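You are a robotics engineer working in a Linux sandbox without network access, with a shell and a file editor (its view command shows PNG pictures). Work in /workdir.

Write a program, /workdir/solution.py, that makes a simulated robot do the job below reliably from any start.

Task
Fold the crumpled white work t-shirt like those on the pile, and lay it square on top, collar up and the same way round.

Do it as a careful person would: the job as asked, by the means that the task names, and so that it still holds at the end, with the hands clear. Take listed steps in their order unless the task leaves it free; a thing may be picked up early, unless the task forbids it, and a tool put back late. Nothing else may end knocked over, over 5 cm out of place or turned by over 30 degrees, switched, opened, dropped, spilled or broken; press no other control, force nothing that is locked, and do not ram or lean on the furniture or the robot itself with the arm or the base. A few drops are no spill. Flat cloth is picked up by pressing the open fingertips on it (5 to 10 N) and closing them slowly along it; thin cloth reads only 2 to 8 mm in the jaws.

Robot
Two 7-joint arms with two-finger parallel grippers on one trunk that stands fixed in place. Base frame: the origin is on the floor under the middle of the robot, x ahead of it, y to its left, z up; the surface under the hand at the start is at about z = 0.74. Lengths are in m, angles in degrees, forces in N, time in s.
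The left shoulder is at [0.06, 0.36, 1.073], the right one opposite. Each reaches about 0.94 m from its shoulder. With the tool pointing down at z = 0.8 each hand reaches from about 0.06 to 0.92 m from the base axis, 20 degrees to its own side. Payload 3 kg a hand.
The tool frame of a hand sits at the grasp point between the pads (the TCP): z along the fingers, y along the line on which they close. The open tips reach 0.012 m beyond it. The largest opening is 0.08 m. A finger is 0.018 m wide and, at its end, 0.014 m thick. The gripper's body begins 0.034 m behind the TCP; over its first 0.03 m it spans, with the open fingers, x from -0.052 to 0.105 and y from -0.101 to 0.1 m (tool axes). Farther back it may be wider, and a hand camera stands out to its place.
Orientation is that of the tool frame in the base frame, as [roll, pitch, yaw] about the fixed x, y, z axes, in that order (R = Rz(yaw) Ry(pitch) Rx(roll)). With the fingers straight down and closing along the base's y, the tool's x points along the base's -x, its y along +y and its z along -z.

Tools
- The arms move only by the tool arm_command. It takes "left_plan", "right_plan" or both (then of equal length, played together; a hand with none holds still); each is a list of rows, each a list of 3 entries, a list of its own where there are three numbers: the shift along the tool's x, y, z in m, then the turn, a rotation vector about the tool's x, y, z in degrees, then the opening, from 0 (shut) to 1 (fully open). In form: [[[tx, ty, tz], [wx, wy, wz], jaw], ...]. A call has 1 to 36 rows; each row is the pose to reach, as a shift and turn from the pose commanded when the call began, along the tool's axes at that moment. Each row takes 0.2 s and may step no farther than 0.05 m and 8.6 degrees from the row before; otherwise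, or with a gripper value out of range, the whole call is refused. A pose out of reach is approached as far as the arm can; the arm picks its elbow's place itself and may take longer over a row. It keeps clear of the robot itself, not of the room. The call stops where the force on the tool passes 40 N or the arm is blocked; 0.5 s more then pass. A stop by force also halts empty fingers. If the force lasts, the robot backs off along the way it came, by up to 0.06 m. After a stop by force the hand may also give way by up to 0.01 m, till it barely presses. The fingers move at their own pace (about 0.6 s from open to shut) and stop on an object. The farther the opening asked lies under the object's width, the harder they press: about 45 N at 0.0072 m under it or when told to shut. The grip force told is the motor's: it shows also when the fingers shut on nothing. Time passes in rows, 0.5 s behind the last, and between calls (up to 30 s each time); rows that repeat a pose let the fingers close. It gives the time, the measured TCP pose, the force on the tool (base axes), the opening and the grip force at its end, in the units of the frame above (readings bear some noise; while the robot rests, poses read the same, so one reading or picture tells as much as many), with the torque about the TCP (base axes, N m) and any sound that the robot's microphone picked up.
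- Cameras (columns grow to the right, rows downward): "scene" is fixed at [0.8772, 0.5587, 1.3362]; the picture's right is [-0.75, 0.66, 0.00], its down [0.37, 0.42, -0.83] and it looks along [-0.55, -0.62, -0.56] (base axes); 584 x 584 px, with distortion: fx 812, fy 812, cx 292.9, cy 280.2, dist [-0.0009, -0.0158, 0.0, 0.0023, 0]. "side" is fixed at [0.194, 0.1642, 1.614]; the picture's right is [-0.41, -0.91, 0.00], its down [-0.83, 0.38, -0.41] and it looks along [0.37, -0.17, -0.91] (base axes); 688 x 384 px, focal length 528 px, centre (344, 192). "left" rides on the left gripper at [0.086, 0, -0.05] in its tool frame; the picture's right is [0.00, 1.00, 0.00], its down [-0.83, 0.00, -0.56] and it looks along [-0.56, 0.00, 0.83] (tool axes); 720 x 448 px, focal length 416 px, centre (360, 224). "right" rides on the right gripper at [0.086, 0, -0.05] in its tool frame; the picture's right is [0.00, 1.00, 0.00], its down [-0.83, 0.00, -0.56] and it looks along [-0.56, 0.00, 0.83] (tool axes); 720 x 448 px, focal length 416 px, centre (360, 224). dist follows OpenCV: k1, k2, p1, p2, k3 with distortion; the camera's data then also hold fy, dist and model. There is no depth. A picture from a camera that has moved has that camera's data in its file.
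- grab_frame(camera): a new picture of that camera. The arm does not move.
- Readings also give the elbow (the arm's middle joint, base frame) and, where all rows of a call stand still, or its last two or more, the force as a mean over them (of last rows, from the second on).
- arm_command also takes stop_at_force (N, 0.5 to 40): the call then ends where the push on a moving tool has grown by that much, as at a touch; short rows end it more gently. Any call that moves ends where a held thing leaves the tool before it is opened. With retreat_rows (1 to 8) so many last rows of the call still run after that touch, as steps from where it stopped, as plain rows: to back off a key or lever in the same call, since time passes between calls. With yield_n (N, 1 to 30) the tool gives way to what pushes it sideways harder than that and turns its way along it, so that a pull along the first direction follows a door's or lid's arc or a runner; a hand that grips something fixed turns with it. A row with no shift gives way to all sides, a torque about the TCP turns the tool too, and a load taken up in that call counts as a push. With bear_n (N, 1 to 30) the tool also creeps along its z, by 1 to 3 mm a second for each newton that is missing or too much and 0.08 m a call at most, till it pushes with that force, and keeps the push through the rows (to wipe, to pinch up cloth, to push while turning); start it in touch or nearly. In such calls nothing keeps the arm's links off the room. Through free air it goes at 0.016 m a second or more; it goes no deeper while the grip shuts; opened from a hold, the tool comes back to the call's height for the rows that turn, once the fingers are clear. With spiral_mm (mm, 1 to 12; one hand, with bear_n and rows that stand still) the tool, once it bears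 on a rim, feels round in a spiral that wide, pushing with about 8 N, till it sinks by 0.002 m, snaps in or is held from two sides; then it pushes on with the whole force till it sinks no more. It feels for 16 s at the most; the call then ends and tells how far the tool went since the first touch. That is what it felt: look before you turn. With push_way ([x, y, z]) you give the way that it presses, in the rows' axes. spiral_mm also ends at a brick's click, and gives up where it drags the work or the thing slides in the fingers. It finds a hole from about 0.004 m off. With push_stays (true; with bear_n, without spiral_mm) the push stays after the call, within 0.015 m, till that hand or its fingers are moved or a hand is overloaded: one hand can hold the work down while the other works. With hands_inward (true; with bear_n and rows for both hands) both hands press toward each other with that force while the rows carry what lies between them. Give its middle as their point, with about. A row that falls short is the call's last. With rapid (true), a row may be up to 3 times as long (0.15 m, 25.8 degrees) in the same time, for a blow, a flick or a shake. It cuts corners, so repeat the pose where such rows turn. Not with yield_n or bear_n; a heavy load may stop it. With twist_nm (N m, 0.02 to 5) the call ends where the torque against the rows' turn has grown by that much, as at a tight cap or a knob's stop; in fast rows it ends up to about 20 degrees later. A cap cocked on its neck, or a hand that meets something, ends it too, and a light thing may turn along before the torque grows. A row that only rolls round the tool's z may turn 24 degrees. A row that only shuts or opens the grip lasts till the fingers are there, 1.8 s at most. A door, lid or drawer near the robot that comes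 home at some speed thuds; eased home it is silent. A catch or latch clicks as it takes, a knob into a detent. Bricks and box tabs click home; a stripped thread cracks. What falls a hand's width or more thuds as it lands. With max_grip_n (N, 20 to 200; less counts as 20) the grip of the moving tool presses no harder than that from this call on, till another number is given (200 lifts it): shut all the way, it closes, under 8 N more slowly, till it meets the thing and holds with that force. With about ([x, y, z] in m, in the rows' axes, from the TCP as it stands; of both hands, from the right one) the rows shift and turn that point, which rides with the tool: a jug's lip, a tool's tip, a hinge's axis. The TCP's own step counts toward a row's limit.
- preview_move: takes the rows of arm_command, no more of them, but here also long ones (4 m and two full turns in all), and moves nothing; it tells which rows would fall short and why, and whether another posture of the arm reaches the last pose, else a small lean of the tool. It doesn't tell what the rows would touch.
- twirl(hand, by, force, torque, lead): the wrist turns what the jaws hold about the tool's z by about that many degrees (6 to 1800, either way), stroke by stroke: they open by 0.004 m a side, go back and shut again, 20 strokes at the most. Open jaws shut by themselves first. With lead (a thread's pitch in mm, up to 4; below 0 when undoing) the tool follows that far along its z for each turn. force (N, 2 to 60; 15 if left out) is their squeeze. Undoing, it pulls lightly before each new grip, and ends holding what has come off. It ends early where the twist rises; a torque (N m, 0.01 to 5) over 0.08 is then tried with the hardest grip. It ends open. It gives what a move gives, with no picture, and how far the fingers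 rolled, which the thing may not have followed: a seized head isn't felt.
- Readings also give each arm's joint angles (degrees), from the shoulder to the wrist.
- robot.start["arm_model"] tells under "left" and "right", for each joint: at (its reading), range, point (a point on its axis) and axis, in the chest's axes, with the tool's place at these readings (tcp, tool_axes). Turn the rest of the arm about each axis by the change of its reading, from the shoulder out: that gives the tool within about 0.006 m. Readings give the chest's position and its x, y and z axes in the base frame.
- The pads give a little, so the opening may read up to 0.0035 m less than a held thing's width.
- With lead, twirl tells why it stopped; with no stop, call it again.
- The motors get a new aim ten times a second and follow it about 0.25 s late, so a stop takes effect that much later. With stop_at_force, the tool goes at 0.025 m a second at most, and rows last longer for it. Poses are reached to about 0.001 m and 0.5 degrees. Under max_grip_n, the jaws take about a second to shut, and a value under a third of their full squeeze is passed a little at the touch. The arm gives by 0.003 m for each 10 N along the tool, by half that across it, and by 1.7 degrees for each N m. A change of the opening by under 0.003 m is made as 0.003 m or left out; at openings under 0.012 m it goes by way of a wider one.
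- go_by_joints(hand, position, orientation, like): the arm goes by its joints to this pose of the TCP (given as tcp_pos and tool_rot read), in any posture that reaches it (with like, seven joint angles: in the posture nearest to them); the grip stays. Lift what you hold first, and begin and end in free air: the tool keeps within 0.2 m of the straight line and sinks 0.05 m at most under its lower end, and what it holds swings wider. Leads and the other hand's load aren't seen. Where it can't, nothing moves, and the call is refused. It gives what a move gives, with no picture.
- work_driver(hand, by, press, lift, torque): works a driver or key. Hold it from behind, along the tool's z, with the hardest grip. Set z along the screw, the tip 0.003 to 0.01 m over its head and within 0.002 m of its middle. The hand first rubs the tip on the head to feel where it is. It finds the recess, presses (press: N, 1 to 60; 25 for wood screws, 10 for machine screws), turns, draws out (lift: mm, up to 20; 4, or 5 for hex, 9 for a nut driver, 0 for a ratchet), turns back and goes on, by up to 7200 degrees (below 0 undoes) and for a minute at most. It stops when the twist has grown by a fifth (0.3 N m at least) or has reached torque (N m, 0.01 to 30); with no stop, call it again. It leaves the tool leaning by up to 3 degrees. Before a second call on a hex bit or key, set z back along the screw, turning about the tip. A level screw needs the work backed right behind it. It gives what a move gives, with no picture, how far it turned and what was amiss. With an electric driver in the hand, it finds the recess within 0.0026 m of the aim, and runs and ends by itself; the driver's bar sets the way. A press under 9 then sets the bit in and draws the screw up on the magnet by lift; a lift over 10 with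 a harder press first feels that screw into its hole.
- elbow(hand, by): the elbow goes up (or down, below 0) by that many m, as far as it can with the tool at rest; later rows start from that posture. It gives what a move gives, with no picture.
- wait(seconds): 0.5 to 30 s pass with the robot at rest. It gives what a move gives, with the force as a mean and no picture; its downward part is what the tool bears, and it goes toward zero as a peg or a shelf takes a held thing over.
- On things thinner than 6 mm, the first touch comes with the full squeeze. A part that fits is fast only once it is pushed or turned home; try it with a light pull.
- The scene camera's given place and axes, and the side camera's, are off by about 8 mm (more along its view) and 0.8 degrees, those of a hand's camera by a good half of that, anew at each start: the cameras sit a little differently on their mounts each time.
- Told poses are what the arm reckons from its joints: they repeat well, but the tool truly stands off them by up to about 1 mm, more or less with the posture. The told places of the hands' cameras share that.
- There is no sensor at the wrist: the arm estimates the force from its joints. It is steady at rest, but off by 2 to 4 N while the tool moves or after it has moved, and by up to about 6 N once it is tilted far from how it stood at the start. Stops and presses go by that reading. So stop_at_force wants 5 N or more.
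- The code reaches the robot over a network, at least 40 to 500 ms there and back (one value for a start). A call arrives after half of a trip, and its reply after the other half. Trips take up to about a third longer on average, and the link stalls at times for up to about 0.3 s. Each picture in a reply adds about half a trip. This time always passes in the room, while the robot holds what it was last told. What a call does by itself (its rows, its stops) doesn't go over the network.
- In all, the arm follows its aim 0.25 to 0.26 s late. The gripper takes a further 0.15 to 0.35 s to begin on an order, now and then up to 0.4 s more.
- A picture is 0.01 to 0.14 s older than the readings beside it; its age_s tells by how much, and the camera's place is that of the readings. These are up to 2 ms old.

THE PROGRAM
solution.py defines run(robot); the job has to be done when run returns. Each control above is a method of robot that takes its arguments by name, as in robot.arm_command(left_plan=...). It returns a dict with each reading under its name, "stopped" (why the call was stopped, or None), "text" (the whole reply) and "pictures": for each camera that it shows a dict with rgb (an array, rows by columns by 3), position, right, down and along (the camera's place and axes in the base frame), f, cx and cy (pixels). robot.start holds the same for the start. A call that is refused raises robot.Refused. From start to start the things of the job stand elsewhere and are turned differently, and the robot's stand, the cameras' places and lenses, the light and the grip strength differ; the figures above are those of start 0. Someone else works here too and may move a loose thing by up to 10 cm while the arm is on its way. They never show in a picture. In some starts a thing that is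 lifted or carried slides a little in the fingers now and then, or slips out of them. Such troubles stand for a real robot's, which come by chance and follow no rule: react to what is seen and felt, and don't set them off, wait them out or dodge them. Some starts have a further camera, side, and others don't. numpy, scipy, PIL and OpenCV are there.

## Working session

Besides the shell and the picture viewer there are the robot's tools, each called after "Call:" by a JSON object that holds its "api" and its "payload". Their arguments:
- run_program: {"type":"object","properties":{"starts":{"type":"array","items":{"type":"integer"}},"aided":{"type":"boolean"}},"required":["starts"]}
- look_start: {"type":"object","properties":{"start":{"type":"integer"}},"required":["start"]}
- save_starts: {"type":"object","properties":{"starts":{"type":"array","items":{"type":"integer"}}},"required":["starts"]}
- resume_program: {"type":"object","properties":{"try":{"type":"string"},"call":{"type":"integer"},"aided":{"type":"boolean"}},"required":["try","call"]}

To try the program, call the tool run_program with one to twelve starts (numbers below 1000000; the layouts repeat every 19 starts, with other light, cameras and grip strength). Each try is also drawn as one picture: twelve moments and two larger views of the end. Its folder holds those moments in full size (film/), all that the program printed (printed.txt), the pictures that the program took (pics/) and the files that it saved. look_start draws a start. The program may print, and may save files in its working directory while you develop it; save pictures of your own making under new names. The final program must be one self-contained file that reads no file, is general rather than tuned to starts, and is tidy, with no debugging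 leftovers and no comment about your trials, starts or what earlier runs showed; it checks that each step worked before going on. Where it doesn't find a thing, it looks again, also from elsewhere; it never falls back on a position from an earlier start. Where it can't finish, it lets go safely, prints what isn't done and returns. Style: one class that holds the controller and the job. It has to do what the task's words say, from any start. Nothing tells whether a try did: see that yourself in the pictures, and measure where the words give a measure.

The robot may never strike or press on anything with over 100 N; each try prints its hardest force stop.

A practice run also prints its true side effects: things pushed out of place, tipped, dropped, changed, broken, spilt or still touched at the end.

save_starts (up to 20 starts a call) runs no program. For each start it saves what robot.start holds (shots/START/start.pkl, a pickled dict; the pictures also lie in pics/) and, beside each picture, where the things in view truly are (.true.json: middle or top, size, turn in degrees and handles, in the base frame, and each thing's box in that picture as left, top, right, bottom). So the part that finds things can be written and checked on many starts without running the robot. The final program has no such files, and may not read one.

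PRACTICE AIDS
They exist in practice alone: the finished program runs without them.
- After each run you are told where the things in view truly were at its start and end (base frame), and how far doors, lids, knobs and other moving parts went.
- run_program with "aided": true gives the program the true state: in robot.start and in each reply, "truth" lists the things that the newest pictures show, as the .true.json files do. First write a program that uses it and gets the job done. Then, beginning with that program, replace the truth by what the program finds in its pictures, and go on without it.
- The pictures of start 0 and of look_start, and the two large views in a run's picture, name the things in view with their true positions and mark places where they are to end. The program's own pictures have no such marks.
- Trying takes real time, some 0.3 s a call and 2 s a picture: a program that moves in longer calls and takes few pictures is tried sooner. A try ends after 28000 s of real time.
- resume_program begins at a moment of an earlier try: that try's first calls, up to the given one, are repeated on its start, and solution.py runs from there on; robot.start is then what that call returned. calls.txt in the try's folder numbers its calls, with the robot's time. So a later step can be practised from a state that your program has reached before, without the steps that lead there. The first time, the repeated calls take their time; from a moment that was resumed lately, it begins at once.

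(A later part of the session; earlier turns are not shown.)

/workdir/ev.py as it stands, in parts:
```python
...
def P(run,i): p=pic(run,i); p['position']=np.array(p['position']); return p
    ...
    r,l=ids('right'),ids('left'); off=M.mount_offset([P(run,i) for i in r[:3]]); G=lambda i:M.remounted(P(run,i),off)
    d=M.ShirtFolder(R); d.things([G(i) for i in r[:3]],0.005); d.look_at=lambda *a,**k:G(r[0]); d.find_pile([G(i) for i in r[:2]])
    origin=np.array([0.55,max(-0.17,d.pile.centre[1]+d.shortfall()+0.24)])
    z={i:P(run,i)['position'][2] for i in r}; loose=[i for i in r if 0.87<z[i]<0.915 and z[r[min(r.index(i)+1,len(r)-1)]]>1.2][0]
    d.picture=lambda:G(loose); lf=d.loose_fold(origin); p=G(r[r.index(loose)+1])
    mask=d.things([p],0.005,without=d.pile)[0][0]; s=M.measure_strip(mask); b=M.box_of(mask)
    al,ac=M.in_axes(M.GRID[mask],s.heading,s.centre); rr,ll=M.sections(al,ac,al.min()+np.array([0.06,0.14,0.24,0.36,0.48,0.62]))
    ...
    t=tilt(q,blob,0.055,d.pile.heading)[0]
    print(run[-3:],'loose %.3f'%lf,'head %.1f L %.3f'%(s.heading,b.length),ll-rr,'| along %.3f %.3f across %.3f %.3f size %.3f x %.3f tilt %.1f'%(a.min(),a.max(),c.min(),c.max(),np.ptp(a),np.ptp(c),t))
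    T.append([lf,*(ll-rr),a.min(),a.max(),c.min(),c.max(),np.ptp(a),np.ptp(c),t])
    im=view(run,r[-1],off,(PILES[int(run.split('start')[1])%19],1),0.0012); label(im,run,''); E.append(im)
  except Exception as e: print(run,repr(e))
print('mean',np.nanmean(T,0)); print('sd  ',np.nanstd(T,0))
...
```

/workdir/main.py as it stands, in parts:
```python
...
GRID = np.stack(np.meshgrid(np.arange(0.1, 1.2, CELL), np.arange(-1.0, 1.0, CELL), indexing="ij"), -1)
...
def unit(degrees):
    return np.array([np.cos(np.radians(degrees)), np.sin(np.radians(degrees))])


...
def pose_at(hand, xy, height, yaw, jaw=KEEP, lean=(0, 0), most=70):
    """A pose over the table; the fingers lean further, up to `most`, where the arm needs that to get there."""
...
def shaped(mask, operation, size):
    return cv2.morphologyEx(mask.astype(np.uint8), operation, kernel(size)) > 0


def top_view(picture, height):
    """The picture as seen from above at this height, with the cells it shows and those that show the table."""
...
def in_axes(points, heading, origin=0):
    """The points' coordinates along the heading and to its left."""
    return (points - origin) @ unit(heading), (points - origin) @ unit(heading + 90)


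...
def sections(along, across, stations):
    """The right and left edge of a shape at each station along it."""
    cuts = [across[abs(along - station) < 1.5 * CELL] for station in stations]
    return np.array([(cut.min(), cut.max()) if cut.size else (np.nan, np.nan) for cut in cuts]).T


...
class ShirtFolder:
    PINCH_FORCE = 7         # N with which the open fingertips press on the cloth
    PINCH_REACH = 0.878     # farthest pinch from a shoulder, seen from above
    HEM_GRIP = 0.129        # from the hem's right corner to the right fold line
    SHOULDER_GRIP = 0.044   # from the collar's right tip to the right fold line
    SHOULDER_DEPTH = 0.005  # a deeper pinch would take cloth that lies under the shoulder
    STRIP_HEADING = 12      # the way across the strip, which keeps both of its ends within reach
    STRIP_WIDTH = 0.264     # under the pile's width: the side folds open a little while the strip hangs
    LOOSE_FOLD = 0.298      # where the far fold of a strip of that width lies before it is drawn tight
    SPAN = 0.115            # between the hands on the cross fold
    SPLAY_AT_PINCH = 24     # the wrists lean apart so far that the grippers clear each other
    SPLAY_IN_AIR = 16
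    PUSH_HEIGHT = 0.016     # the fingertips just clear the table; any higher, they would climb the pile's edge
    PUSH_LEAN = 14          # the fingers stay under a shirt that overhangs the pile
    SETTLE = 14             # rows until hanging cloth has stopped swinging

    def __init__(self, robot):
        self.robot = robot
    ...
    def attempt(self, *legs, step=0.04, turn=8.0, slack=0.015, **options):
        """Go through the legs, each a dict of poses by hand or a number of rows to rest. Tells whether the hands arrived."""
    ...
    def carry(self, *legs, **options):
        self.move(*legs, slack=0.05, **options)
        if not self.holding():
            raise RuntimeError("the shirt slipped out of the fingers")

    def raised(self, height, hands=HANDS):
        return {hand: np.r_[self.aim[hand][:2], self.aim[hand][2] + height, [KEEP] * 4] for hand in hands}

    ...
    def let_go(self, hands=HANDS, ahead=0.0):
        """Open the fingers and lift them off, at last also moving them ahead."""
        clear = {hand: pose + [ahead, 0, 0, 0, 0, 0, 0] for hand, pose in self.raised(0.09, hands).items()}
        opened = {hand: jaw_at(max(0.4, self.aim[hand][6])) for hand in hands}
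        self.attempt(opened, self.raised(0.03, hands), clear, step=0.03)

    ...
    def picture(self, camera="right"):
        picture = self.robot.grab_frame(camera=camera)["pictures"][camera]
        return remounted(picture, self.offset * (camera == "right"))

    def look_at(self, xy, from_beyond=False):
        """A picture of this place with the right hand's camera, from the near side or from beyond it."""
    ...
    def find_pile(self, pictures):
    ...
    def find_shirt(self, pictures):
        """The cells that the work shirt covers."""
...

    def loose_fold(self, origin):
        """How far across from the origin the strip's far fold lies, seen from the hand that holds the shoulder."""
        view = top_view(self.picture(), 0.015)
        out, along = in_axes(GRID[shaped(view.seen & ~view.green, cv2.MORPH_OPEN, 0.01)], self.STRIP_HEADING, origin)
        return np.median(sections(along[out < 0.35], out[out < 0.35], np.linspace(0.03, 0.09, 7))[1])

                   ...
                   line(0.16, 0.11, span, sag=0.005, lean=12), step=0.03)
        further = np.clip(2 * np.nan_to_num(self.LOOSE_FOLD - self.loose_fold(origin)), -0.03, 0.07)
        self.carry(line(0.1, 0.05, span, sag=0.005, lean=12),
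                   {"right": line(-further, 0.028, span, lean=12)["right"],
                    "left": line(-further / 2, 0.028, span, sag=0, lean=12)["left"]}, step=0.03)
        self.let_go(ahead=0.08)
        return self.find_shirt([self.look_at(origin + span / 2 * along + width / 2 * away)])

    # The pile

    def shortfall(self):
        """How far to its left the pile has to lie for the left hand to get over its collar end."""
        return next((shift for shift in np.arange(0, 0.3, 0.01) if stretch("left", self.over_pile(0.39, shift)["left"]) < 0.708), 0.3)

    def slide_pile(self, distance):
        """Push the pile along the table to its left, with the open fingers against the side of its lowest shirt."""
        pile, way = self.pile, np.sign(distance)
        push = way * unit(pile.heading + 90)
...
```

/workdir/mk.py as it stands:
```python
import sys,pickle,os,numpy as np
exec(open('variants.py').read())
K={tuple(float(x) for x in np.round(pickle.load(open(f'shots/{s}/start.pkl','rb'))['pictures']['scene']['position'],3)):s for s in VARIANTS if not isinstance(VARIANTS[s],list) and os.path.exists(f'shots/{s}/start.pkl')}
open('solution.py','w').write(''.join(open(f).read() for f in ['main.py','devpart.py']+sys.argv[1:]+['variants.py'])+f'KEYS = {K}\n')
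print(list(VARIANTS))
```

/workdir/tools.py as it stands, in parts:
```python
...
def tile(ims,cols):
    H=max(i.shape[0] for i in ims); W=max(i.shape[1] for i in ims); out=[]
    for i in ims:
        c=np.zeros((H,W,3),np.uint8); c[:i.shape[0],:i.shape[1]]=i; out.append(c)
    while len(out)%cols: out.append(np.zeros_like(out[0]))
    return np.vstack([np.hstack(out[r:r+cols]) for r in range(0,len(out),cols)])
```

View /workdir/v/f.jpg

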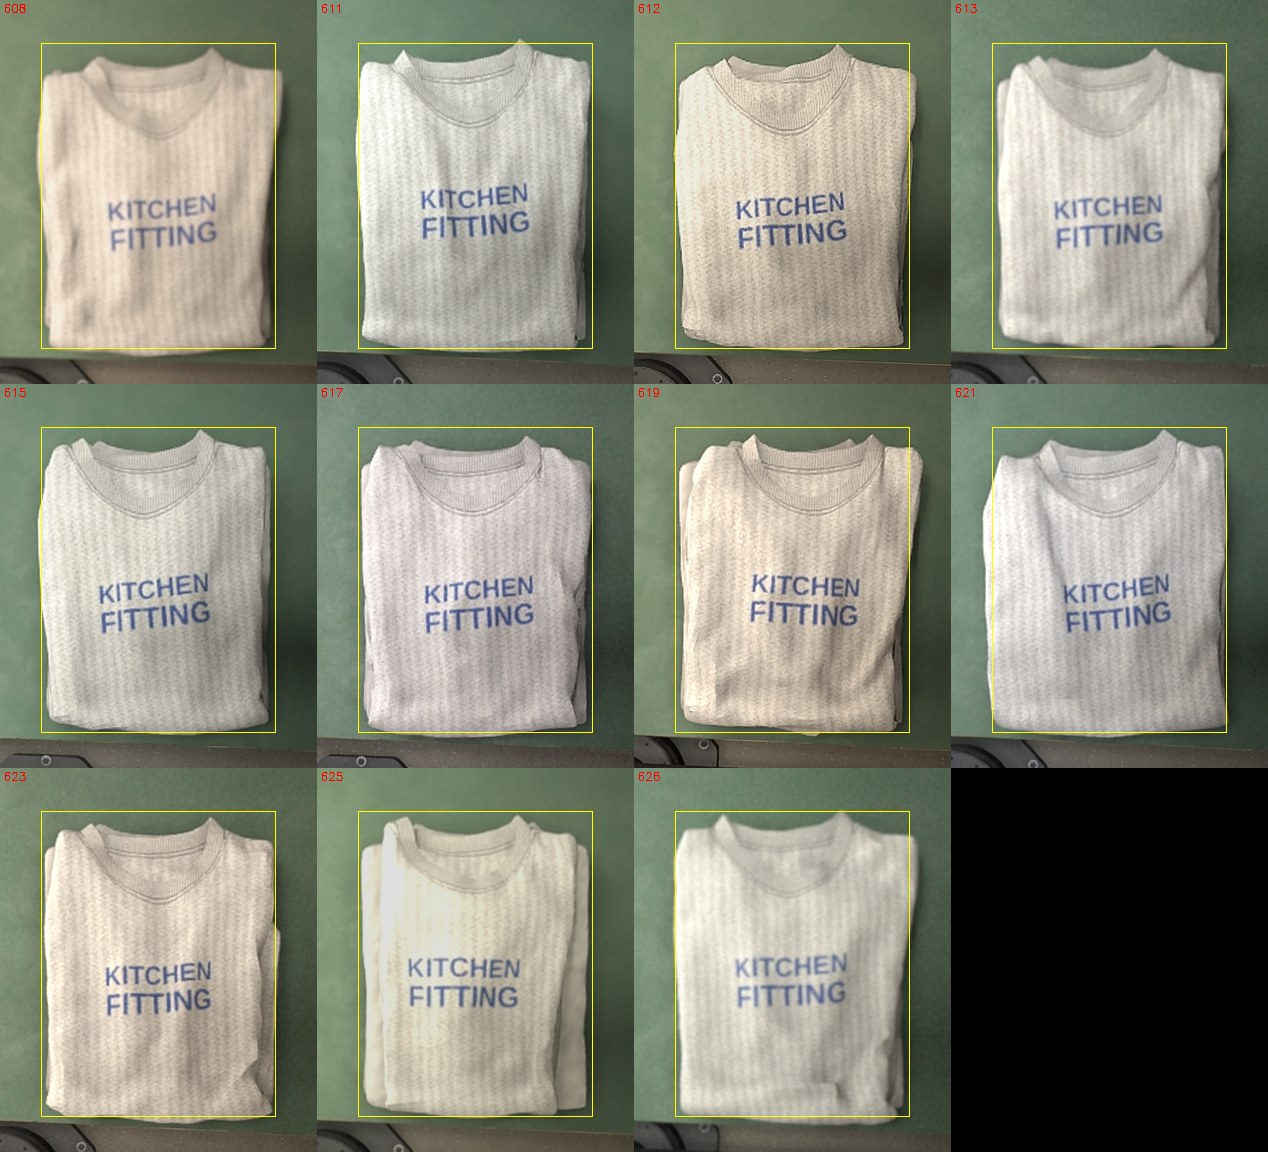

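View /workdir/v/s.jpg

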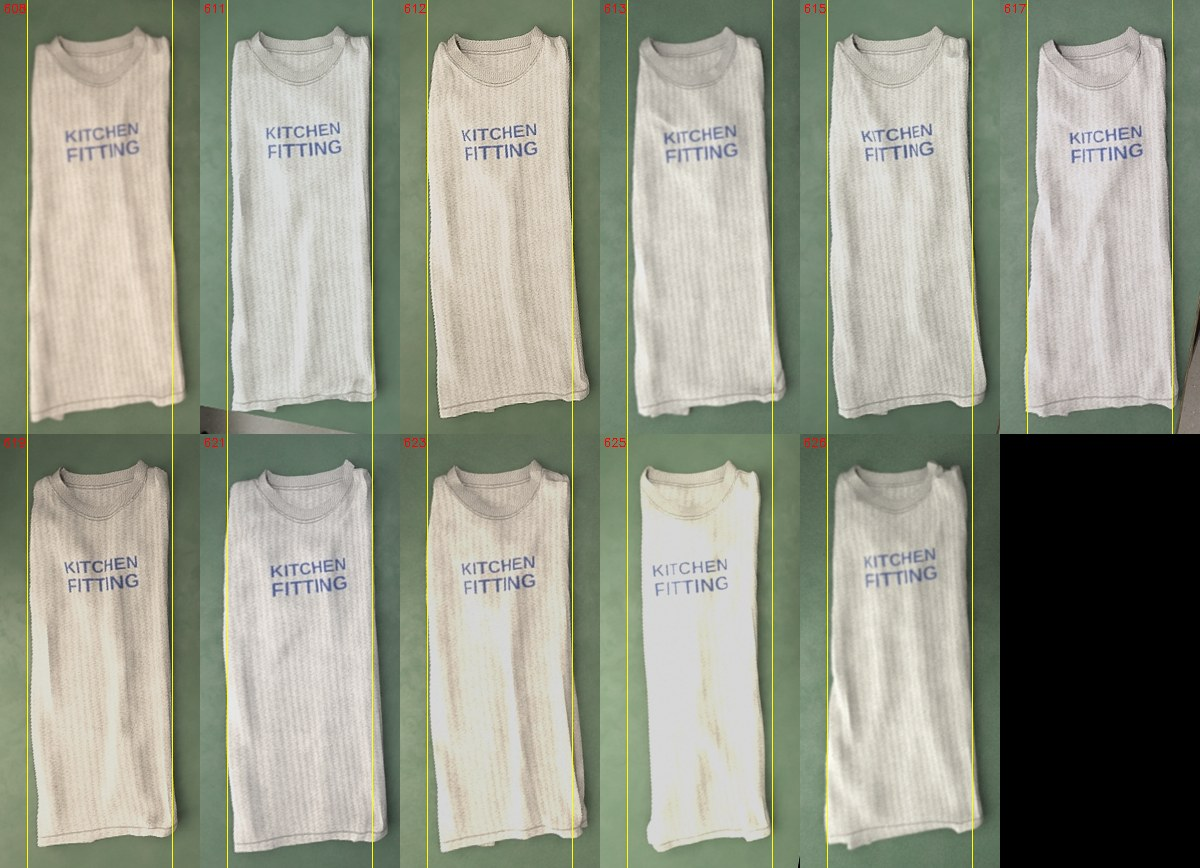

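```bash
cd /workdir && cp main.py dev/main_052.py && python - <<'E'
s=open('main.py').read()
a=s.index('    def loose_fold(self, origin):'); b=s.index('    # The pile\n')
new='''    def loose_fold(self):
        """How far beyond the hand that holds the shoulder the strip's far fold lies."""
        view = top_view(self.picture(), 0.015)
        cloth = GRID[shaped(view.seen & ~view.green, cv2.MORPH_OPEN, 0.01)]
        out, along = in_axes(cloth, self.STRIP_HEADING, self.aim["right"][:2])
        return np.median(sections(along[out < 0.19], out[out < 0.19], np.linspace(0.03, 0.09, 7))[1])

    def lay_in_z(self):
        """Lift the shirt by its fold line, shake it out and lay it away and back, so that both sides end underneath."""
        away, along = unit(self.STRIP_HEADING), unit(self.STRIP_HEADING + 90)
        origin = np.array([0.55, max(-0.17, self.pile.centre[1] + self.shortfall() + 0.24)])
        top, span, gain = (0.55, 0.565), 0.56, np.zeros(2)

        def line(out, height, lean=0):
            """Both hands on the fold line; out and height may be pairs, for the shoulder and the hem."""
            out, height = np.broadcast_to(out, 2), np.broadcast_to(height, 2)
            return {hand: pose_at(hand, origin + k * span * along + out[k] * away, height[k], self.STRIP_HEADING + yaw, lean=lean * away)
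                    for k, (hand, yaw) in enumerate((("right", 90), ("left", -180)))}

        def apex():
            return line(self.APEX_OUT - gain, self.APEX_HEIGHT + gain)

        self.carry(self.raised(0.06), line(0.06, top))
        span = 0.635
        self.attempt(line(0.06, top), step=0.02, stop_at_force=8)
        span = np.linalg.norm((self.aim["left"] - self.aim["right"])[:2]) - 0.008
        self.carry(*[line(out, top) for out in (0.06, 0.01, 0.11, 0.11, -0.02, -0.02, 0.01)], step=0.14, turn=20, rapid=True)
        self.carry(line(-0.022, top), self.SETTLE)
        for tries_left in (2, 1, 0):
            self.carry(apex(), 1, line(0.16 - 2 * gain, (0.11, 0.115), lean=12), step=0.03)
            missing = np.nan_to_num(self.LOOSE_FOLD - self.loose_fold())
            if abs(missing) < 0.006 or not tries_left:
                break
            self.carry(apex(), step=0.03)
            gain = np.clip(gain + [missing, missing / 2], -0.02, 0.04)
        self.carry(line(0.1 - 2 * gain, (0.05, 0.055), lean=12), line(-2 * gain, 0.028, lean=12), step=0.03)
        self.let_go(ahead=0.08)
        return self.find_shirt([self.look_at(origin + span / 2 * along + (0.13 - gain.sum()) * away)])

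'''
s=s[:a]+new+s[b:]
a=s.index('    STRIP_WIDTH = '); b=s.index('    SPAN = 0.115')
s=s[:a]+'''    APEX_OUT = (0.278, 0.219)     # where shoulder and hem turn back, across the strip from its near edge
    APEX_HEIGHT = (0.278, 0.234)  # and their height there, which sets the strip's width
    LOOSE_FOLD = 0.135      # from the hand to the far fold on the way back, in a strip of the right width
'''+s[b:]
open('main.py','w').write(s)
e=open('ev.py').read()
a=e.index("    origin=np.array"); b=e.index("    mask=d.things")
e=e[:a]+'''    z={i:P(run,i)['position'][2] for i in r}; loose=[i for i in r if abs(z[i]-0.899)<0.006 and abs(P(run,i)['along'][1]-0.58)<0.05]; lfs=[]
    for i in loose:
        p=P(run,i); x=-0.83*np.array(p['down'])-0.56*np.array(p['along']); zz=-0.56*np.array(p['down'])+0.83*np.array(p['along'])
        d.aim['right'][:3]=p['position']-0.086*x+0.05*zz; d.picture=lambda:G(i); lfs.append(d.loose_fold())
    lf=lfs[-1]; p=G(r[r.index(loose[-1])+1])
'''+e[b:]
e=e.replace("'loose %.3f'%lf","'loose',np.array(lfs)").replace("d.look_at=lambda *a,**k:G(r[0]); d.find_pile([G(i) for i in r[:2]])","d.look_at=lambda *a,**k:G(r[2]); d.find_pile([G(i) for i in r[:3]])")
open('ev.py','w').write(e)
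E
grep -n STRIP_WIDTH main.py; python ev.py 052 | cut -c1-150; cat mock2.py | tail -22
```

```text
608 loose [0.112] head 98.5 L 0.707 [0.247 0.251 0.25  0.259 0.27  0.281] | along -0.193 0.178 across -0.149 0.146 size 0.371 x 0.295 tilt 4.0
runs/052_start609 RuntimeError('the pile of folded shirts was not found')
611 loose [0.113] head 100.3 L 0.695 [0.252 0.251 0.25  0.249 0.252 0.26 ] | along -0.188 0.187 across -0.138 0.145 size 0.375 x 0.284 tilt 3.5
612 loose [0.121] head 98.3 L 0.697 [0.247 0.255 0.259 0.257 0.265 0.268] | along -0.187 0.182 across -0.149 0.142 size 0.369 x 0.290 tilt 4.0
613 loose [0.11] head 96.0 L 0.697 [0.225 0.232 0.24  0.249 0.256 0.271] | along -0.185 0.177 across -0.142 0.137 size 0.361 x 0.279 tilt 3.0
615 loose [0.134] head 100.0 L 0.700 [0.246 0.248 0.253 0.255 0.265 0.275] | along -0.186 0.180 across -0.135 0.146 size 0.366 x 0.281 tilt 5.8
617 loose [0.119] head 99.8 L 0.700 [0.23  0.234 0.238 0.248 0.262 0.277] | along -0.189 0.172 across -0.140 0.138 size 0.361 x 0.278 tilt 4.8
619 loose [0.144] head 102.7 L 0.694 [0.246 0.252 0.252 0.251 0.257 0.25 ] | along -0.187 0.174 across -0.157 0.138 size 0.361 x 0.294 tilt -3.5
621 loose [0.115] head 99.1 L 0.701 [0.26  0.27  0.274 0.281 0.284 0.282] | along -0.190 0.180 across -0.143 0.153 size 0.369 x 0.296 tilt 6.2
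623 loose [0.12] head 98.9 L 0.699 [0.25  0.259 0.262 0.259 0.271 0.266] | along -0.192 0.176 across -0.146 0.139 size 0.368 x 0.285 tilt 2.5
625 loose [0.103] head 99.1 L 0.704 [0.217 0.211 0.209 0.205 0.209 0.209] | along -0.186 0.178 across -0.137 0.138 size 0.364 x 0.275 tilt -1.5
626 loose [0.108] head 97.3 L 0.696 [0.24  0.244 0.246 0.253 0.266 0.284] | along -0.205 0.185 across -0.151 0.144 size 0.389 x 0.295 tilt 2.0
mean [ 0.118  0.242  0.246  0.248  0.251  0.26   0.266 -0.19   0.179 -0.144  0.142  0.369  0.287  2.795]
sd   [0.011 0.012 0.015 0.016 0.017 0.018 0.02  0.005 0.004 0.006 0.005 0.008 0.007 2.808]
        if len(opening)==2:
            d=before['left']-before['right']
            if np.linalg.norm(d)>0.45: s.shirt=[ST,np.array([0.55,-0.17]),before['right'],m.heading_of(d)-102]
            elif before['right'][1]>0.1: hd=m.heading_of(d)+90; s.shirt=[PI,np.array([0.469,-0.394]),(before['left']+before['right'])/2-0.17*m.unit(hd),hd-180]
            else: s.shirt=[PI,np.array([0.469,-0.394]),s.pile,0]; print('   release',{h:v.round(3).tolist() for h,v in before.items()})
        return r
    def grab_frame(s,camera):
        s.npic+=1
        W=np.zeros(m.GRID.shape[:2]+(3,),np.float32)+[120,112,100]; X,Y=m.GRID[...,0],m.GRID[...,1]; px,py=s.home
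        t=(X>px-0.205)&(X<px+0.495)&(Y>py-0.225)&(Y<py+1.17); W[t]=(np.array([90,125,95])+TEX[...,None])[t]
        px,py=s.home; put(W,PI,np.array([0.469,-0.394]),s.pile,0); put(W,*s.shirt)
        P,R=s.p[camera if camera in s.p else 'right']
        p=dict(position=P+R.apply([0.086,0,-0.05]),right=R.apply([0,1,0.]),down=R.apply([-0.829,0,-0.559]),along=R.apply([-0.559,0,0.829]),f=416.,cx=360.,cy=224.)
        uv=np.stack(np.meshgrid(np.arange(720.),np.arange(448.)),-1).reshape(-1,2); Q=m.to_table(p,uv)[0].reshape(448,720,2)
        p['rgb']=cv2.remap(W.astype(np.float32),((Q[...,1]+1)/0.002).astype(np.float32),((Q[...,0]-0.1)/0.002).astype(np.float32),cv2.INTER_LINEAR,borderValue=(120,112,100)).clip(0,255).astype(np.uint8)
        p['rgb'][365:,30:185]=40; p['rgb'][365:,505:670]=40; s.pics=getattr(s,'pics',[])+[p['rgb'][::2,::2,::-1]]
        return {**s.st,'pictures':{camera:p}}
import tools
ims=[]
for a in sys.argv[1:]:
    n,*pl=a.split(','); print('START',a); r=M2(int(n),[float(x) for x in pl] or None); m.run(r); print('   time %.0f pics %d gap %.3f'%(r.st['time'],r.npic,r.mingap)); ims+=r.pics
cv2.imwrite('v/o.jpg',tools.tile(ims[:32],4),[1,80])
```

```bash
cd /workdir && python mk.py && python mock2.py 0 1 2>&1 | tail -30; cp main.py solution.py; ls runs/052_start609/pics | grep png | tr '\n' ' '; sed -i 's/  except Exception as e: print(run,repr(e))/  except Exception as e: import traceback; print(run,traceback.format_exc()[:300])/' ev.py; python ev.py 052 2>&1 | grep -A4 609
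```

```text
[]
START 0
   PILE [0.4585, -0.3957] 2.3 0.341 0.264
   VARIANT 0 {}
   SHIRT [0.547 0.128] -2 0.187
   STRIP [0.51, 0.1927] 100.6 0.265 0.689 0.279 0.89
   PILE [0.4605, -0.3948] 0.5 0.346 0.267
   pushed to [ 0.469 -0.363]
   PILE [0.4605, -0.3648] 0.6 0.346 0.268
   release {'left': [0.318, -0.302], 'right': [0.319, -0.42]}
   OUTLINE [-0.171  0.163 -0.13   0.132  0.173  0.134]
Done: laying the shirt neatly on the pile.
   pushed to [ 0.469 -0.401]
   OUTLINE [-0.171  0.163 -0.136  0.126  0.173  0.134]
Done: leaving the pile in its place.
   time 90 pics 15 gap 0.304
START 1
   PILE [0.5594, -0.4937] 0.6 0.344 0.266
   VARIANT 1 {}
   SHIRT [0.635 0.026] -2 0.187
   STRIP [0.5911, 0.3014] 100.7 0.263 0.688 0.279 0.89
   PILE [0.5605, -0.4947] 0.5 0.346 0.268
   pushed to [ 0.569 -0.274]
   PILE [0.5605, -0.2748] 0.5 0.346 0.268
   release {'left': [0.418, -0.212], 'right': [0.419, -0.329]}
   OUTLINE [-0.171  0.163 -0.13   0.132  0.173  0.134]
Done: laying the shirt neatly on the pile.
   pushed to [ 0.569 -0.501]
   OUTLINE [-0.173  0.161 -0.136  0.126  0.173  0.134]
Done: leaving the pile in its place.
   time 98 pics 16 gap 0.386
000_left.png 000_right.png 000_scene.png 000_side.png 002_right.png 004_right.png 007_right.png 009_right.png 012_right.png 013_left.png 026_right.png 031_right.png 033_right.png 041_right.png 043_left.png 044_right.png 060_right.png 067_right.png runs/052_start609 Traceback (most recent call last):
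  File "/workdir/ev.py", line 14, in <module>
    d=M.ShirtFolder(R); d.things([G(i) for i in r[:3]],0.005); d.look_at=lambda *a,**k:G(r[2]); d.find_pile([G(i) for i in r[:3]])
                                                                                        
611 loose [0.113] head 100.3 L 0.695 [0.252 0.251 0.25  0.249 0.252 0.26 ] | along -0.188 0.187 across -0.138 0.145 size 0.375 x 0.284 tilt 3.5
```

```bash
cd /workdir && sed -i 's/; d.look_at=lambda \*a,\*\*k:G(r\[2\]); d.find_pile(\[G(i) for i in r\[:3\]\])//' ev.py && python ev.py 052 | grep 609; cmp main.py solution.py
```

```text
609 loose [0.137] head 101.9 L 0.703 [0.24  0.244 0.25  0.256 0.258 0.268] | along -0.184 0.183 across -0.151 0.139 size 0.366 x 0.290 tilt -1.5
```

Call:
{"api": "run_program", "payload": {"starts": [627,629,630,632,633,635,636,637,639,641,643,644]}}

```text
start 627: the program ran to its end; ended at 138 s after 53 calls; force stops 0; side effects: none; picture: runs/053_start627/film.png
truly, at the start (base frame, m): white work t-shirt middle [0.578, 0.126, 0.752], its own corners (two of the hem, then the upper outer ends) [[0.347, 0.364, 0.742], [0.322, -0.059, 0.742], [0.681, -0.191, 0.757], [0.73, 0.374, 0.741]], the middle of its top edge [0.73, 0.104, 0.745], 55% lying open; folded white t-shirt middle [0.469, -0.394, 0.769], turned -89.0 degrees; folded white t-shirt middle [0.486, -0.389, 0.749], turned -91.0 degrees
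truly, at the end (base frame, m): white work t-shirt middle [0.448, -0.398, 0.793], its own corners (two of the hem, then the upper outer ends) [[0.61, -0.326, 0.788], [0.568, -0.428, 0.789], [0.562, -0.361, 0.8], [0.538, -0.347, 0.791]], the middle of its top edge [0.626, -0.396, 0.781], 28% lying open
Done: laying the shirt neatly on the pile.
Done: leaving the pile in its place.

start 629: the program ran to its end; ended at 121 s after 53 calls; force stops 0; side effects: none; picture: runs/053_start629/film.png
truly, at the start (base frame, m): white work t-shirt middle [0.604, 0.107, 0.752], its own corners (two of the hem, then the upper outer ends) [[0.34, 0.31, 0.742], [0.377, -0.113, 0.742], [0.751, -0.192, 0.757], [0.718, 0.374, 0.741]], the middle of its top edge [0.757, 0.107, 0.745], 55% lying open; folded white t-shirt middle [0.519, -0.444, 0.769], turned -89.0 degrees; folded white t-shirt middle [0.536, -0.439, 0.749], turned -91.0 degrees
truly, at the end (base frame, m): white work t-shirt middle [0.501, -0.445, 0.794], its own corners (two of the hem, then the upper outer ends) [[0.65, -0.361, 0.783], [0.61, -0.45, 0.792], [0.618, -0.409, 0.788], [0.562, -0.395, 0.792]], the middle of its top edge [0.672, -0.42, 0.781], 28% lying open
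Done: laying the shirt neatly on the pile.
Done: leaving the pile in its place.

start 630: the program ran to its end; ended at 135 s after 53 calls; force stops 0; side effects: none; picture: runs/053_start630/film.png
truly, at the start (base frame, m): white work t-shirt middle [0.567, -0.075, 0.752], its own corners (two of the hem, then the upper outer ends) [[0.334, 0.163, 0.742], [0.31, -0.261, 0.742], [0.669, -0.391, 0.757], [0.717, 0.173, 0.741]], the middle of its top edge [0.719, -0.096, 0.745], 55% lying open; folded white t-shirt middle [0.469, -0.594, 0.769], turned -89.0 degrees; folded white t-shirt middle [0.486, -0.589, 0.749], turned -91.0 degrees
truly, at the end (base frame, m): white work t-shirt middle [0.461, -0.602, 0.792], its own corners (two of the hem, then the upper outer ends) [[0.601, -0.472, 0.79], [0.588, -0.627, 0.787], [0.574, -0.564, 0.791], [0.541, -0.531, 0.794]], the middle of its top edge [0.637, -0.614, 0.781], 29% lying open
Done: laying the shirt neatly on the pile.
Done: leaving the pile in its place.

start 632: the program ran to its end; ended at 134 s after 53 calls; force stops 0; side effects: none; picture: runs/053_start632/film.png
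truly, at the start (base frame, m): white work t-shirt middle [0.555, 0.088, 0.752], its own corners (two of the hem, then the upper outer ends) [[0.28, 0.275, 0.742], [0.34, -0.145, 0.742], [0.718, -0.202, 0.757], [0.653, 0.361, 0.741]], the middle of its top edge [0.707, 0.097, 0.745], 55% lying open; folded white t-shirt middle [0.469, -0.444, 0.769], turned -89.0 degrees; folded white t-shirt middle [0.486, -0.439, 0.749], turned -91.0 degrees
truly, at the end (base frame, m): white work t-shirt middle [0.452, -0.448, 0.794], its own corners (two of the hem, then the upper outer ends) [[0.611, -0.323, 0.789], [0.586, -0.479, 0.793], [0.569, -0.422, 0.786], [0.517, -0.372, 0.792]], the middle of its top edge [0.62, -0.425, 0.781], 27% lying open
Done: laying the shirt neatly on the pile.
Done: leaving the pile in its place.

start 633: the program ran to its end; ended at 111 s after 44 calls; force stops 0; side effects: none; picture: runs/053_start633/film.png
truly, at the start (base frame, m): white work t-shirt middle [0.545, 0.146, 0.752], its own corners (two of the hem, then the upper outer ends) [[0.339, 0.406, 0.742], [0.271, -0.013, 0.742], [0.615, -0.18, 0.757], [0.721, 0.377, 0.741]], the middle of its top edge [0.694, 0.109, 0.745], 55% lying open; folded white t-shirt middle [0.419, -0.394, 0.769], turned -89.0 degrees; folded white t-shirt middle [0.436, -0.389, 0.749], turned -91.0 degrees
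truly, at the end (base frame, m): white work t-shirt middle [0.391, -0.395, 0.794], its own corners (two of the hem, then the upper outer ends) [[0.545, -0.33, 0.786], [0.514, -0.424, 0.788], [0.497, -0.363, 0.792], [0.451, -0.385, 0.785]], the middle of its top edge [0.569, -0.384, 0.781], 28% lying open
Done: laying the shirt neatly on the pile.
Done: leaving the pile in its place.

start 635: the program ran to its end; ended at 136 s after 53 calls; force stops 0; side effects: none; picture: runs/053_start635/film.png
truly, at the start (base frame, m): white work t-shirt middle [0.659, 0.081, 0.752], its own corners (two of the hem, then the upper outer ends) [[0.405, 0.296, 0.742], [0.422, -0.128, 0.742], [0.792, -0.224, 0.757], [0.785, 0.343, 0.741]], the middle of its top edge [0.812, 0.074, 0.745], 55% lying open; folded white t-shirt middle [0.569, -0.444, 0.769], turned -89.0 degrees; folded white t-shirt middle [0.586, -0.439, 0.749], turned -91.0 degrees
truly, at the end (base frame, m): white work t-shirt middle [0.557, -0.446, 0.794], its own corners (two of the hem, then the upper outer ends) [[0.707, -0.36, 0.795], [0.708, -0.507, 0.79], [0.642, -0.385, 0.81], [0.629, -0.405, 0.788]], the middle of its top edge [0.731, -0.427, 0.781], 27% lying open
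Done: laying the shirt neatly on the pile.
Done: leaving the pile in its place.

start 636: the program ran to its end; ended at 132 s after 56 calls; force stops 0; side effects: none; picture: runs/053_start636/film.png
truly, at the start (base frame, m): white work t-shirt middle [0.695, 0.155, 0.752], its own corners (two of the hem, then the upper outer ends) [[0.432, 0.358, 0.742], [0.467, -0.065, 0.742], [0.841, -0.144, 0.757], [0.81, 0.421, 0.741]], the middle of its top edge [0.849, 0.154, 0.745], 55% lying open; folded white t-shirt middle [0.569, -0.394, 0.769], turned -89.0 degrees; folded white t-shirt middle [0.586, -0.389, 0.749], turned -91.0 degrees
truly, at the end (base frame, m): white work t-shirt middle [0.56, -0.399, 0.793], its own corners (two of the hem, then the upper outer ends) [[0.7, -0.338, 0.787], [0.695, -0.452, 0.785], [0.671, -0.379, 0.802], [0.629, -0.331, 0.79]], the middle of its top edge [0.736, -0.367, 0.781], 29% lying open
Done: laying the shirt neatly on the pile.
Done: leaving the pile in its place.

start 637: the program ran to its end; ended at 115 s after 50 calls; force stops 0; side effects: none; picture: runs/053_start637/film.png
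truly, at the start (base frame, m): white work t-shirt middle [0.537, 0.046, 0.752], its own corners (two of the hem, then the upper outer ends) [[0.305, 0.285, 0.742], [0.28, -0.139, 0.742], [0.639, -0.27, 0.757], [0.688, 0.294, 0.741]], the middle of its top edge [0.689, 0.025, 0.745], 55% lying open; folded white t-shirt middle [0.419, -0.494, 0.769], turned -89.0 degrees; folded white t-shirt middle [0.436, -0.489, 0.749], turned -91.0 degrees
truly, at the end (base frame, m): white work t-shirt middle [0.397, -0.497, 0.794], its own corners (two of the hem, then the upper outer ends) [[0.545, -0.423, 0.785], [0.512, -0.524, 0.792], [0.519, -0.463, 0.794], [0.482, -0.468, 0.784]], the middle of its top edge [0.571, -0.489, 0.781], 26% lying open
Done: laying the shirt neatly on the pile.
Done: leaving the pile in its place.

start 639: the program ran to its end; ended at 140 s after 56 calls; force stops 0; side effects: none; picture: runs/053_start639/film.png
truly, at the start (base frame, m): white work t-shirt middle [0.514, 0.0, 0.752], its own corners (two of the hem, then the upper outer ends) [[0.236, 0.183, 0.742], [0.303, -0.236, 0.742], [0.682, -0.288, 0.757], [0.609, 0.274, 0.741]], the middle of its top edge [0.667, 0.011, 0.745], 55% lying open; folded white t-shirt middle [0.419, -0.544, 0.769], turned -89.0 degrees; folded white t-shirt middle [0.436, -0.539, 0.749], turned -91.0 degrees
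truly, at the end (base frame, m): white work t-shirt middle [0.402, -0.554, 0.795], its own corners (two of the hem, then the upper outer ends) [[0.535, -0.513, 0.801], [0.524, -0.605, 0.785], [0.509, -0.518, 0.8], [0.474, -0.487, 0.793]], the middle of its top edge [0.585, -0.542, 0.781], 28% lying open
Done: laying the shirt neatly on the pile.
Done: leaving the pile in its place.

start 641: the program ran to its end; ended at 128 s after 50 calls; force stops 0; side effects: none; picture: runs/053_start641/film.png
truly, at the start (base frame, m): white work t-shirt middle [0.606, 0.049, 0.752], its own corners (two of the hem, then the upper outer ends) [[0.354, 0.265, 0.742], [0.367, -0.159, 0.742], [0.736, -0.258, 0.757], [0.735, 0.309, 0.741]], the middle of its top edge [0.76, 0.041, 0.746], 54% lying open; folded white t-shirt middle [0.519, -0.494, 0.769], turned -89.0 degrees; folded white t-shirt middle [0.536, -0.489, 0.749], turned -91.0 degrees
truly, at the end (base frame, m): white work t-shirt middle [0.509, -0.495, 0.795], its own corners (two of the hem, then the upper outer ends) [[0.643, -0.433, 0.785], [0.613, -0.498, 0.795], [0.628, -0.433, 0.805], [0.579, -0.452, 0.801]], the middle of its top edge [0.686, -0.465, 0.781], 26% lying open
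Done: laying the shirt neatly on the pile.
Done: leaving the pile in its place.

start 643: the program ran to its end; ended at 116 s after 56 calls; force stops 0; side effects: none; picture: runs/053_start643/film.png
truly, at the start (base frame, m): white work t-shirt middle [0.532, 0.087, 0.752], its own corners (two of the hem, then the upper outer ends) [[0.263, 0.282, 0.742], [0.311, -0.14, 0.742], [0.687, -0.207, 0.757], [0.638, 0.357, 0.741]], the middle of its top edge [0.685, 0.092, 0.745], 55% lying open; folded white t-shirt middle [0.419, -0.444, 0.769], turned -89.0 degrees; folded white t-shirt middle [0.436, -0.439, 0.749], turned -91.0 degrees
truly, at the end (base frame, m): white work t-shirt middle [0.4, -0.457, 0.793], its own corners (two of the hem, then the upper outer ends) [[0.547, -0.38, 0.791], [0.532, -0.475, 0.798], [0.472, -0.442, 0.784], [0.477, -0.385, 0.789]], the middle of its top edge [0.575, -0.462, 0.789], 27% lying open
Done: laying the shirt neatly on the pile.
Done: leaving the pile in its place.

start 644: the program ran to its end; ended at 143 s after 56 calls; force stops 0; side effects: none; picture: runs/053_start644/film.png
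truly, at the start (base frame, m): white work t-shirt middle [0.567, 0.066, 0.752], its own corners (two of the hem, then the upper outer ends) [[0.336, 0.305, 0.742], [0.309, -0.119, 0.742], [0.668, -0.251, 0.757], [0.719, 0.313, 0.741]], the middle of its top edge [0.718, 0.043, 0.746], 55% lying open; folded white t-shirt middle [0.469, -0.494, 0.769], turned -89.0 degrees; folded white t-shirt middle [0.486, -0.489, 0.749], turned -91.0 degrees
truly, at the end (base frame, m): white work t-shirt middle [0.449, -0.497, 0.793], its own corners (two of the hem, then the upper outer ends) [[0.603, -0.394, 0.788], [0.587, -0.519, 0.786], [0.569, -0.453, 0.794], [0.513, -0.442, 0.791]], the middle of its top edge [0.621, -0.482, 0.781], 28% lying open
Done: laying the shirt neatly on the pile.
Done: leaving the pile in its place.
```

```bash
cd /workdir; cp main.py dev/main_053.py; python ev.py 053
```

```text
627 loose [0.121 0.129] head 101.4 L 0.702 [0.258 0.258 0.256 0.258 0.26  0.26 ] | along -0.200 0.179 across -0.153 0.139 size 0.379 x 0.292 tilt -2.5
629 loose [0.118 0.137] head 99.3 L 0.702 [0.254 0.264 0.268 0.266 0.259 0.255] | along -0.187 0.180 across -0.142 0.148 size 0.367 x 0.290 tilt 5.5
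630 loose [0.11 0.14] head 100.1 L 0.697 [0.268 0.273 0.268 0.269 0.27  0.28 ] | along -0.183 0.177 across -0.161 0.139 size 0.360 x 0.299 tilt -1.0
632 loose [0.119 0.137] head 98.4 L 0.704 [0.247 0.253 0.259 0.259 0.273 0.281] | along -0.184 0.180 across -0.149 0.145 size 0.365 x 0.293 tilt 4.5
633 loose [0.124 0.126 0.134] head 99.6 L 0.701 [0.251 0.264 0.268 0.266 0.272 0.264] | along -0.193 0.171 across -0.152 0.150 size 0.364 x 0.302 tilt 1.0
635 loose [0.122 0.131] head 99.6 L 0.702 [0.264 0.26  0.266 0.27  0.278 0.269] | along -0.184 0.184 across -0.143 0.148 size 0.369 x 0.291 tilt 4.5
636 loose [0.147 0.12  0.138] head 101.1 L 0.709 [0.258 0.275 0.281 0.279 0.271 0.258] | along -0.183 0.192 across -0.154 0.153 size 0.375 x 0.307 tilt 5.0
637 loose [0.134] head 102.0 L 0.690 [0.255 0.25  0.246 0.242 0.249 0.261] | along -0.194 0.171 across -0.157 0.139 size 0.365 x 0.296 tilt 0.0
639 loose [0.113 0.149 0.128] head 100.2 L 0.706 [0.264 0.272 0.273 0.272 0.274 0.26 ] | along -0.185 0.181 across -0.152 0.146 size 0.366 x 0.297 tilt 2.5
641 loose [0.132] head 101.5 L 0.696 [0.242 0.249 0.251 0.254 0.253 0.253] | along -0.181 0.186 across -0.139 0.137 size 0.366 x 0.276 tilt -0.8
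643 loose [0.119 0.141 0.128] head 100.0 L 0.684 [0.264 0.27  0.269 0.264 0.263 0.258] | along -0.182 0.173 across -0.155 0.141 size 0.355 x 0.296 tilt -1.0
644 loose [0.126 0.13  0.137] head 100.2 L 0.696 [0.26  0.261 0.26  0.257 0.265 0.274] | along -0.189 0.179 across -0.149 0.145 size 0.368 x 0.294 tilt 2.8
mean [ 0.134  0.257  0.262  0.264  0.263  0.266  0.264 -0.187  0.179 -0.15   0.144  0.366  0.295  1.708]
sd   [0.004 0.007 0.008 0.009 0.009 0.009 0.009 0.006 0.006 0.006 0.005 0.006 0.007 2.651]
```

View /workdir/v/f.jpg

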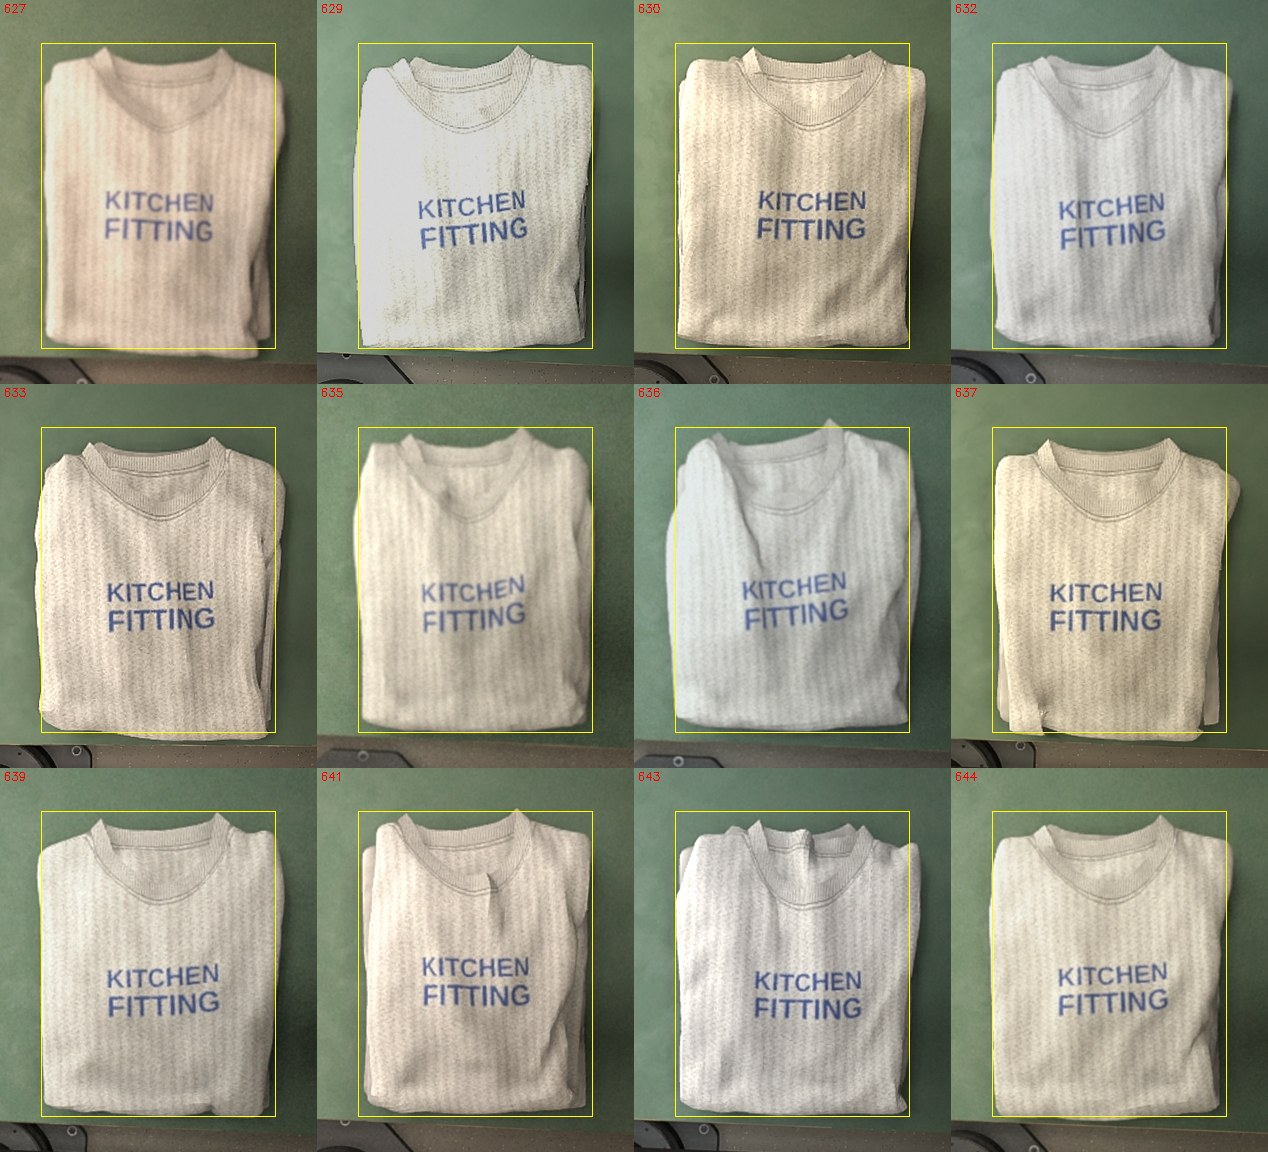

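View /workdir/v/s.jpg

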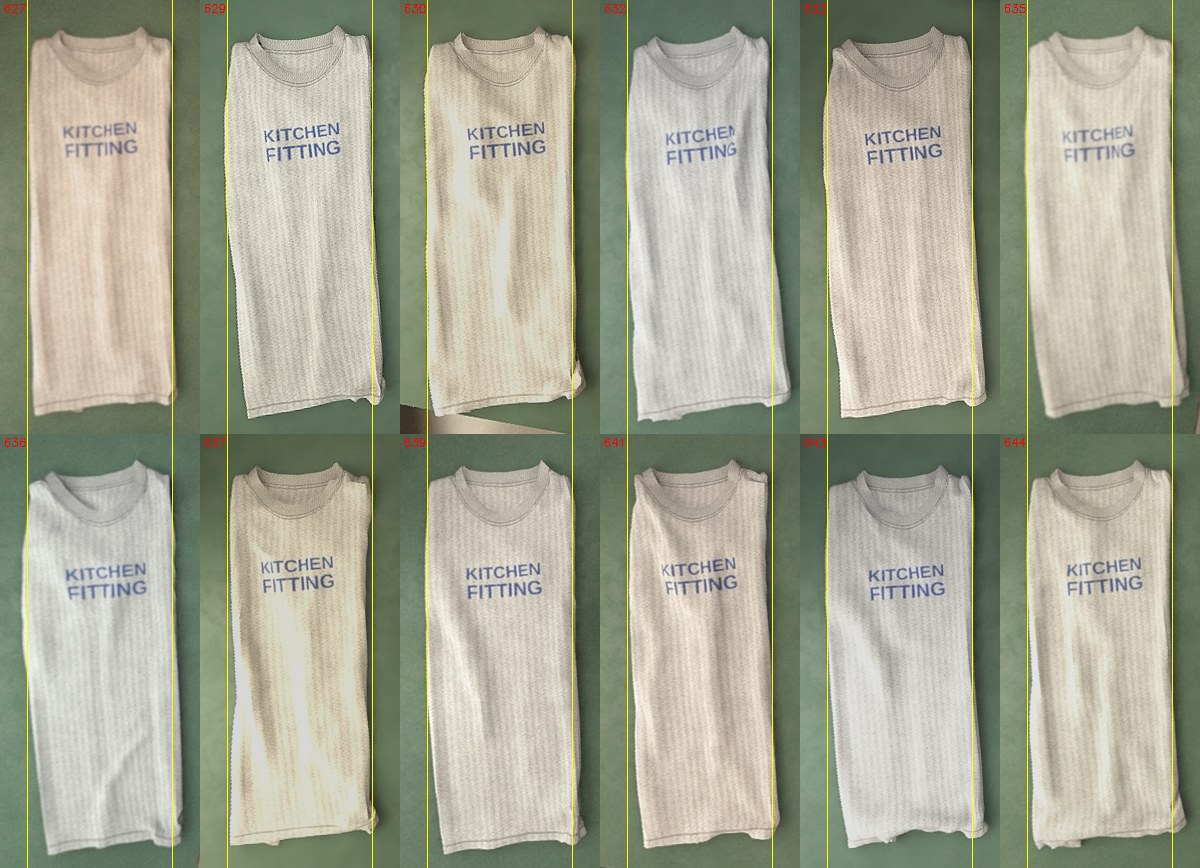

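```bash
cd /workdir && python - <<'E'
import glob,cv2,numpy as np,tools
ims=[]
for s in(636,641,643):
    ps=sorted(glob.glob(f'runs/053_start{s}/pics/*_right.png'))
    for p in ps[-2:]:
        im=cv2.imread(p)[0:360,180:560]; im=cv2.resize(im,None,fx=1.35,fy=1.35,interpolation=cv2.INTER_CUBIC); cv2.putText(im,str(s),(3,14),0,0.5,(0,0,255),1); ims.append(im)
cv2.imwrite('v/o.jpg',tools.tile(ims[0::2]+ims[1::2],3),[1,88])
E
```

```text
(no output)
```

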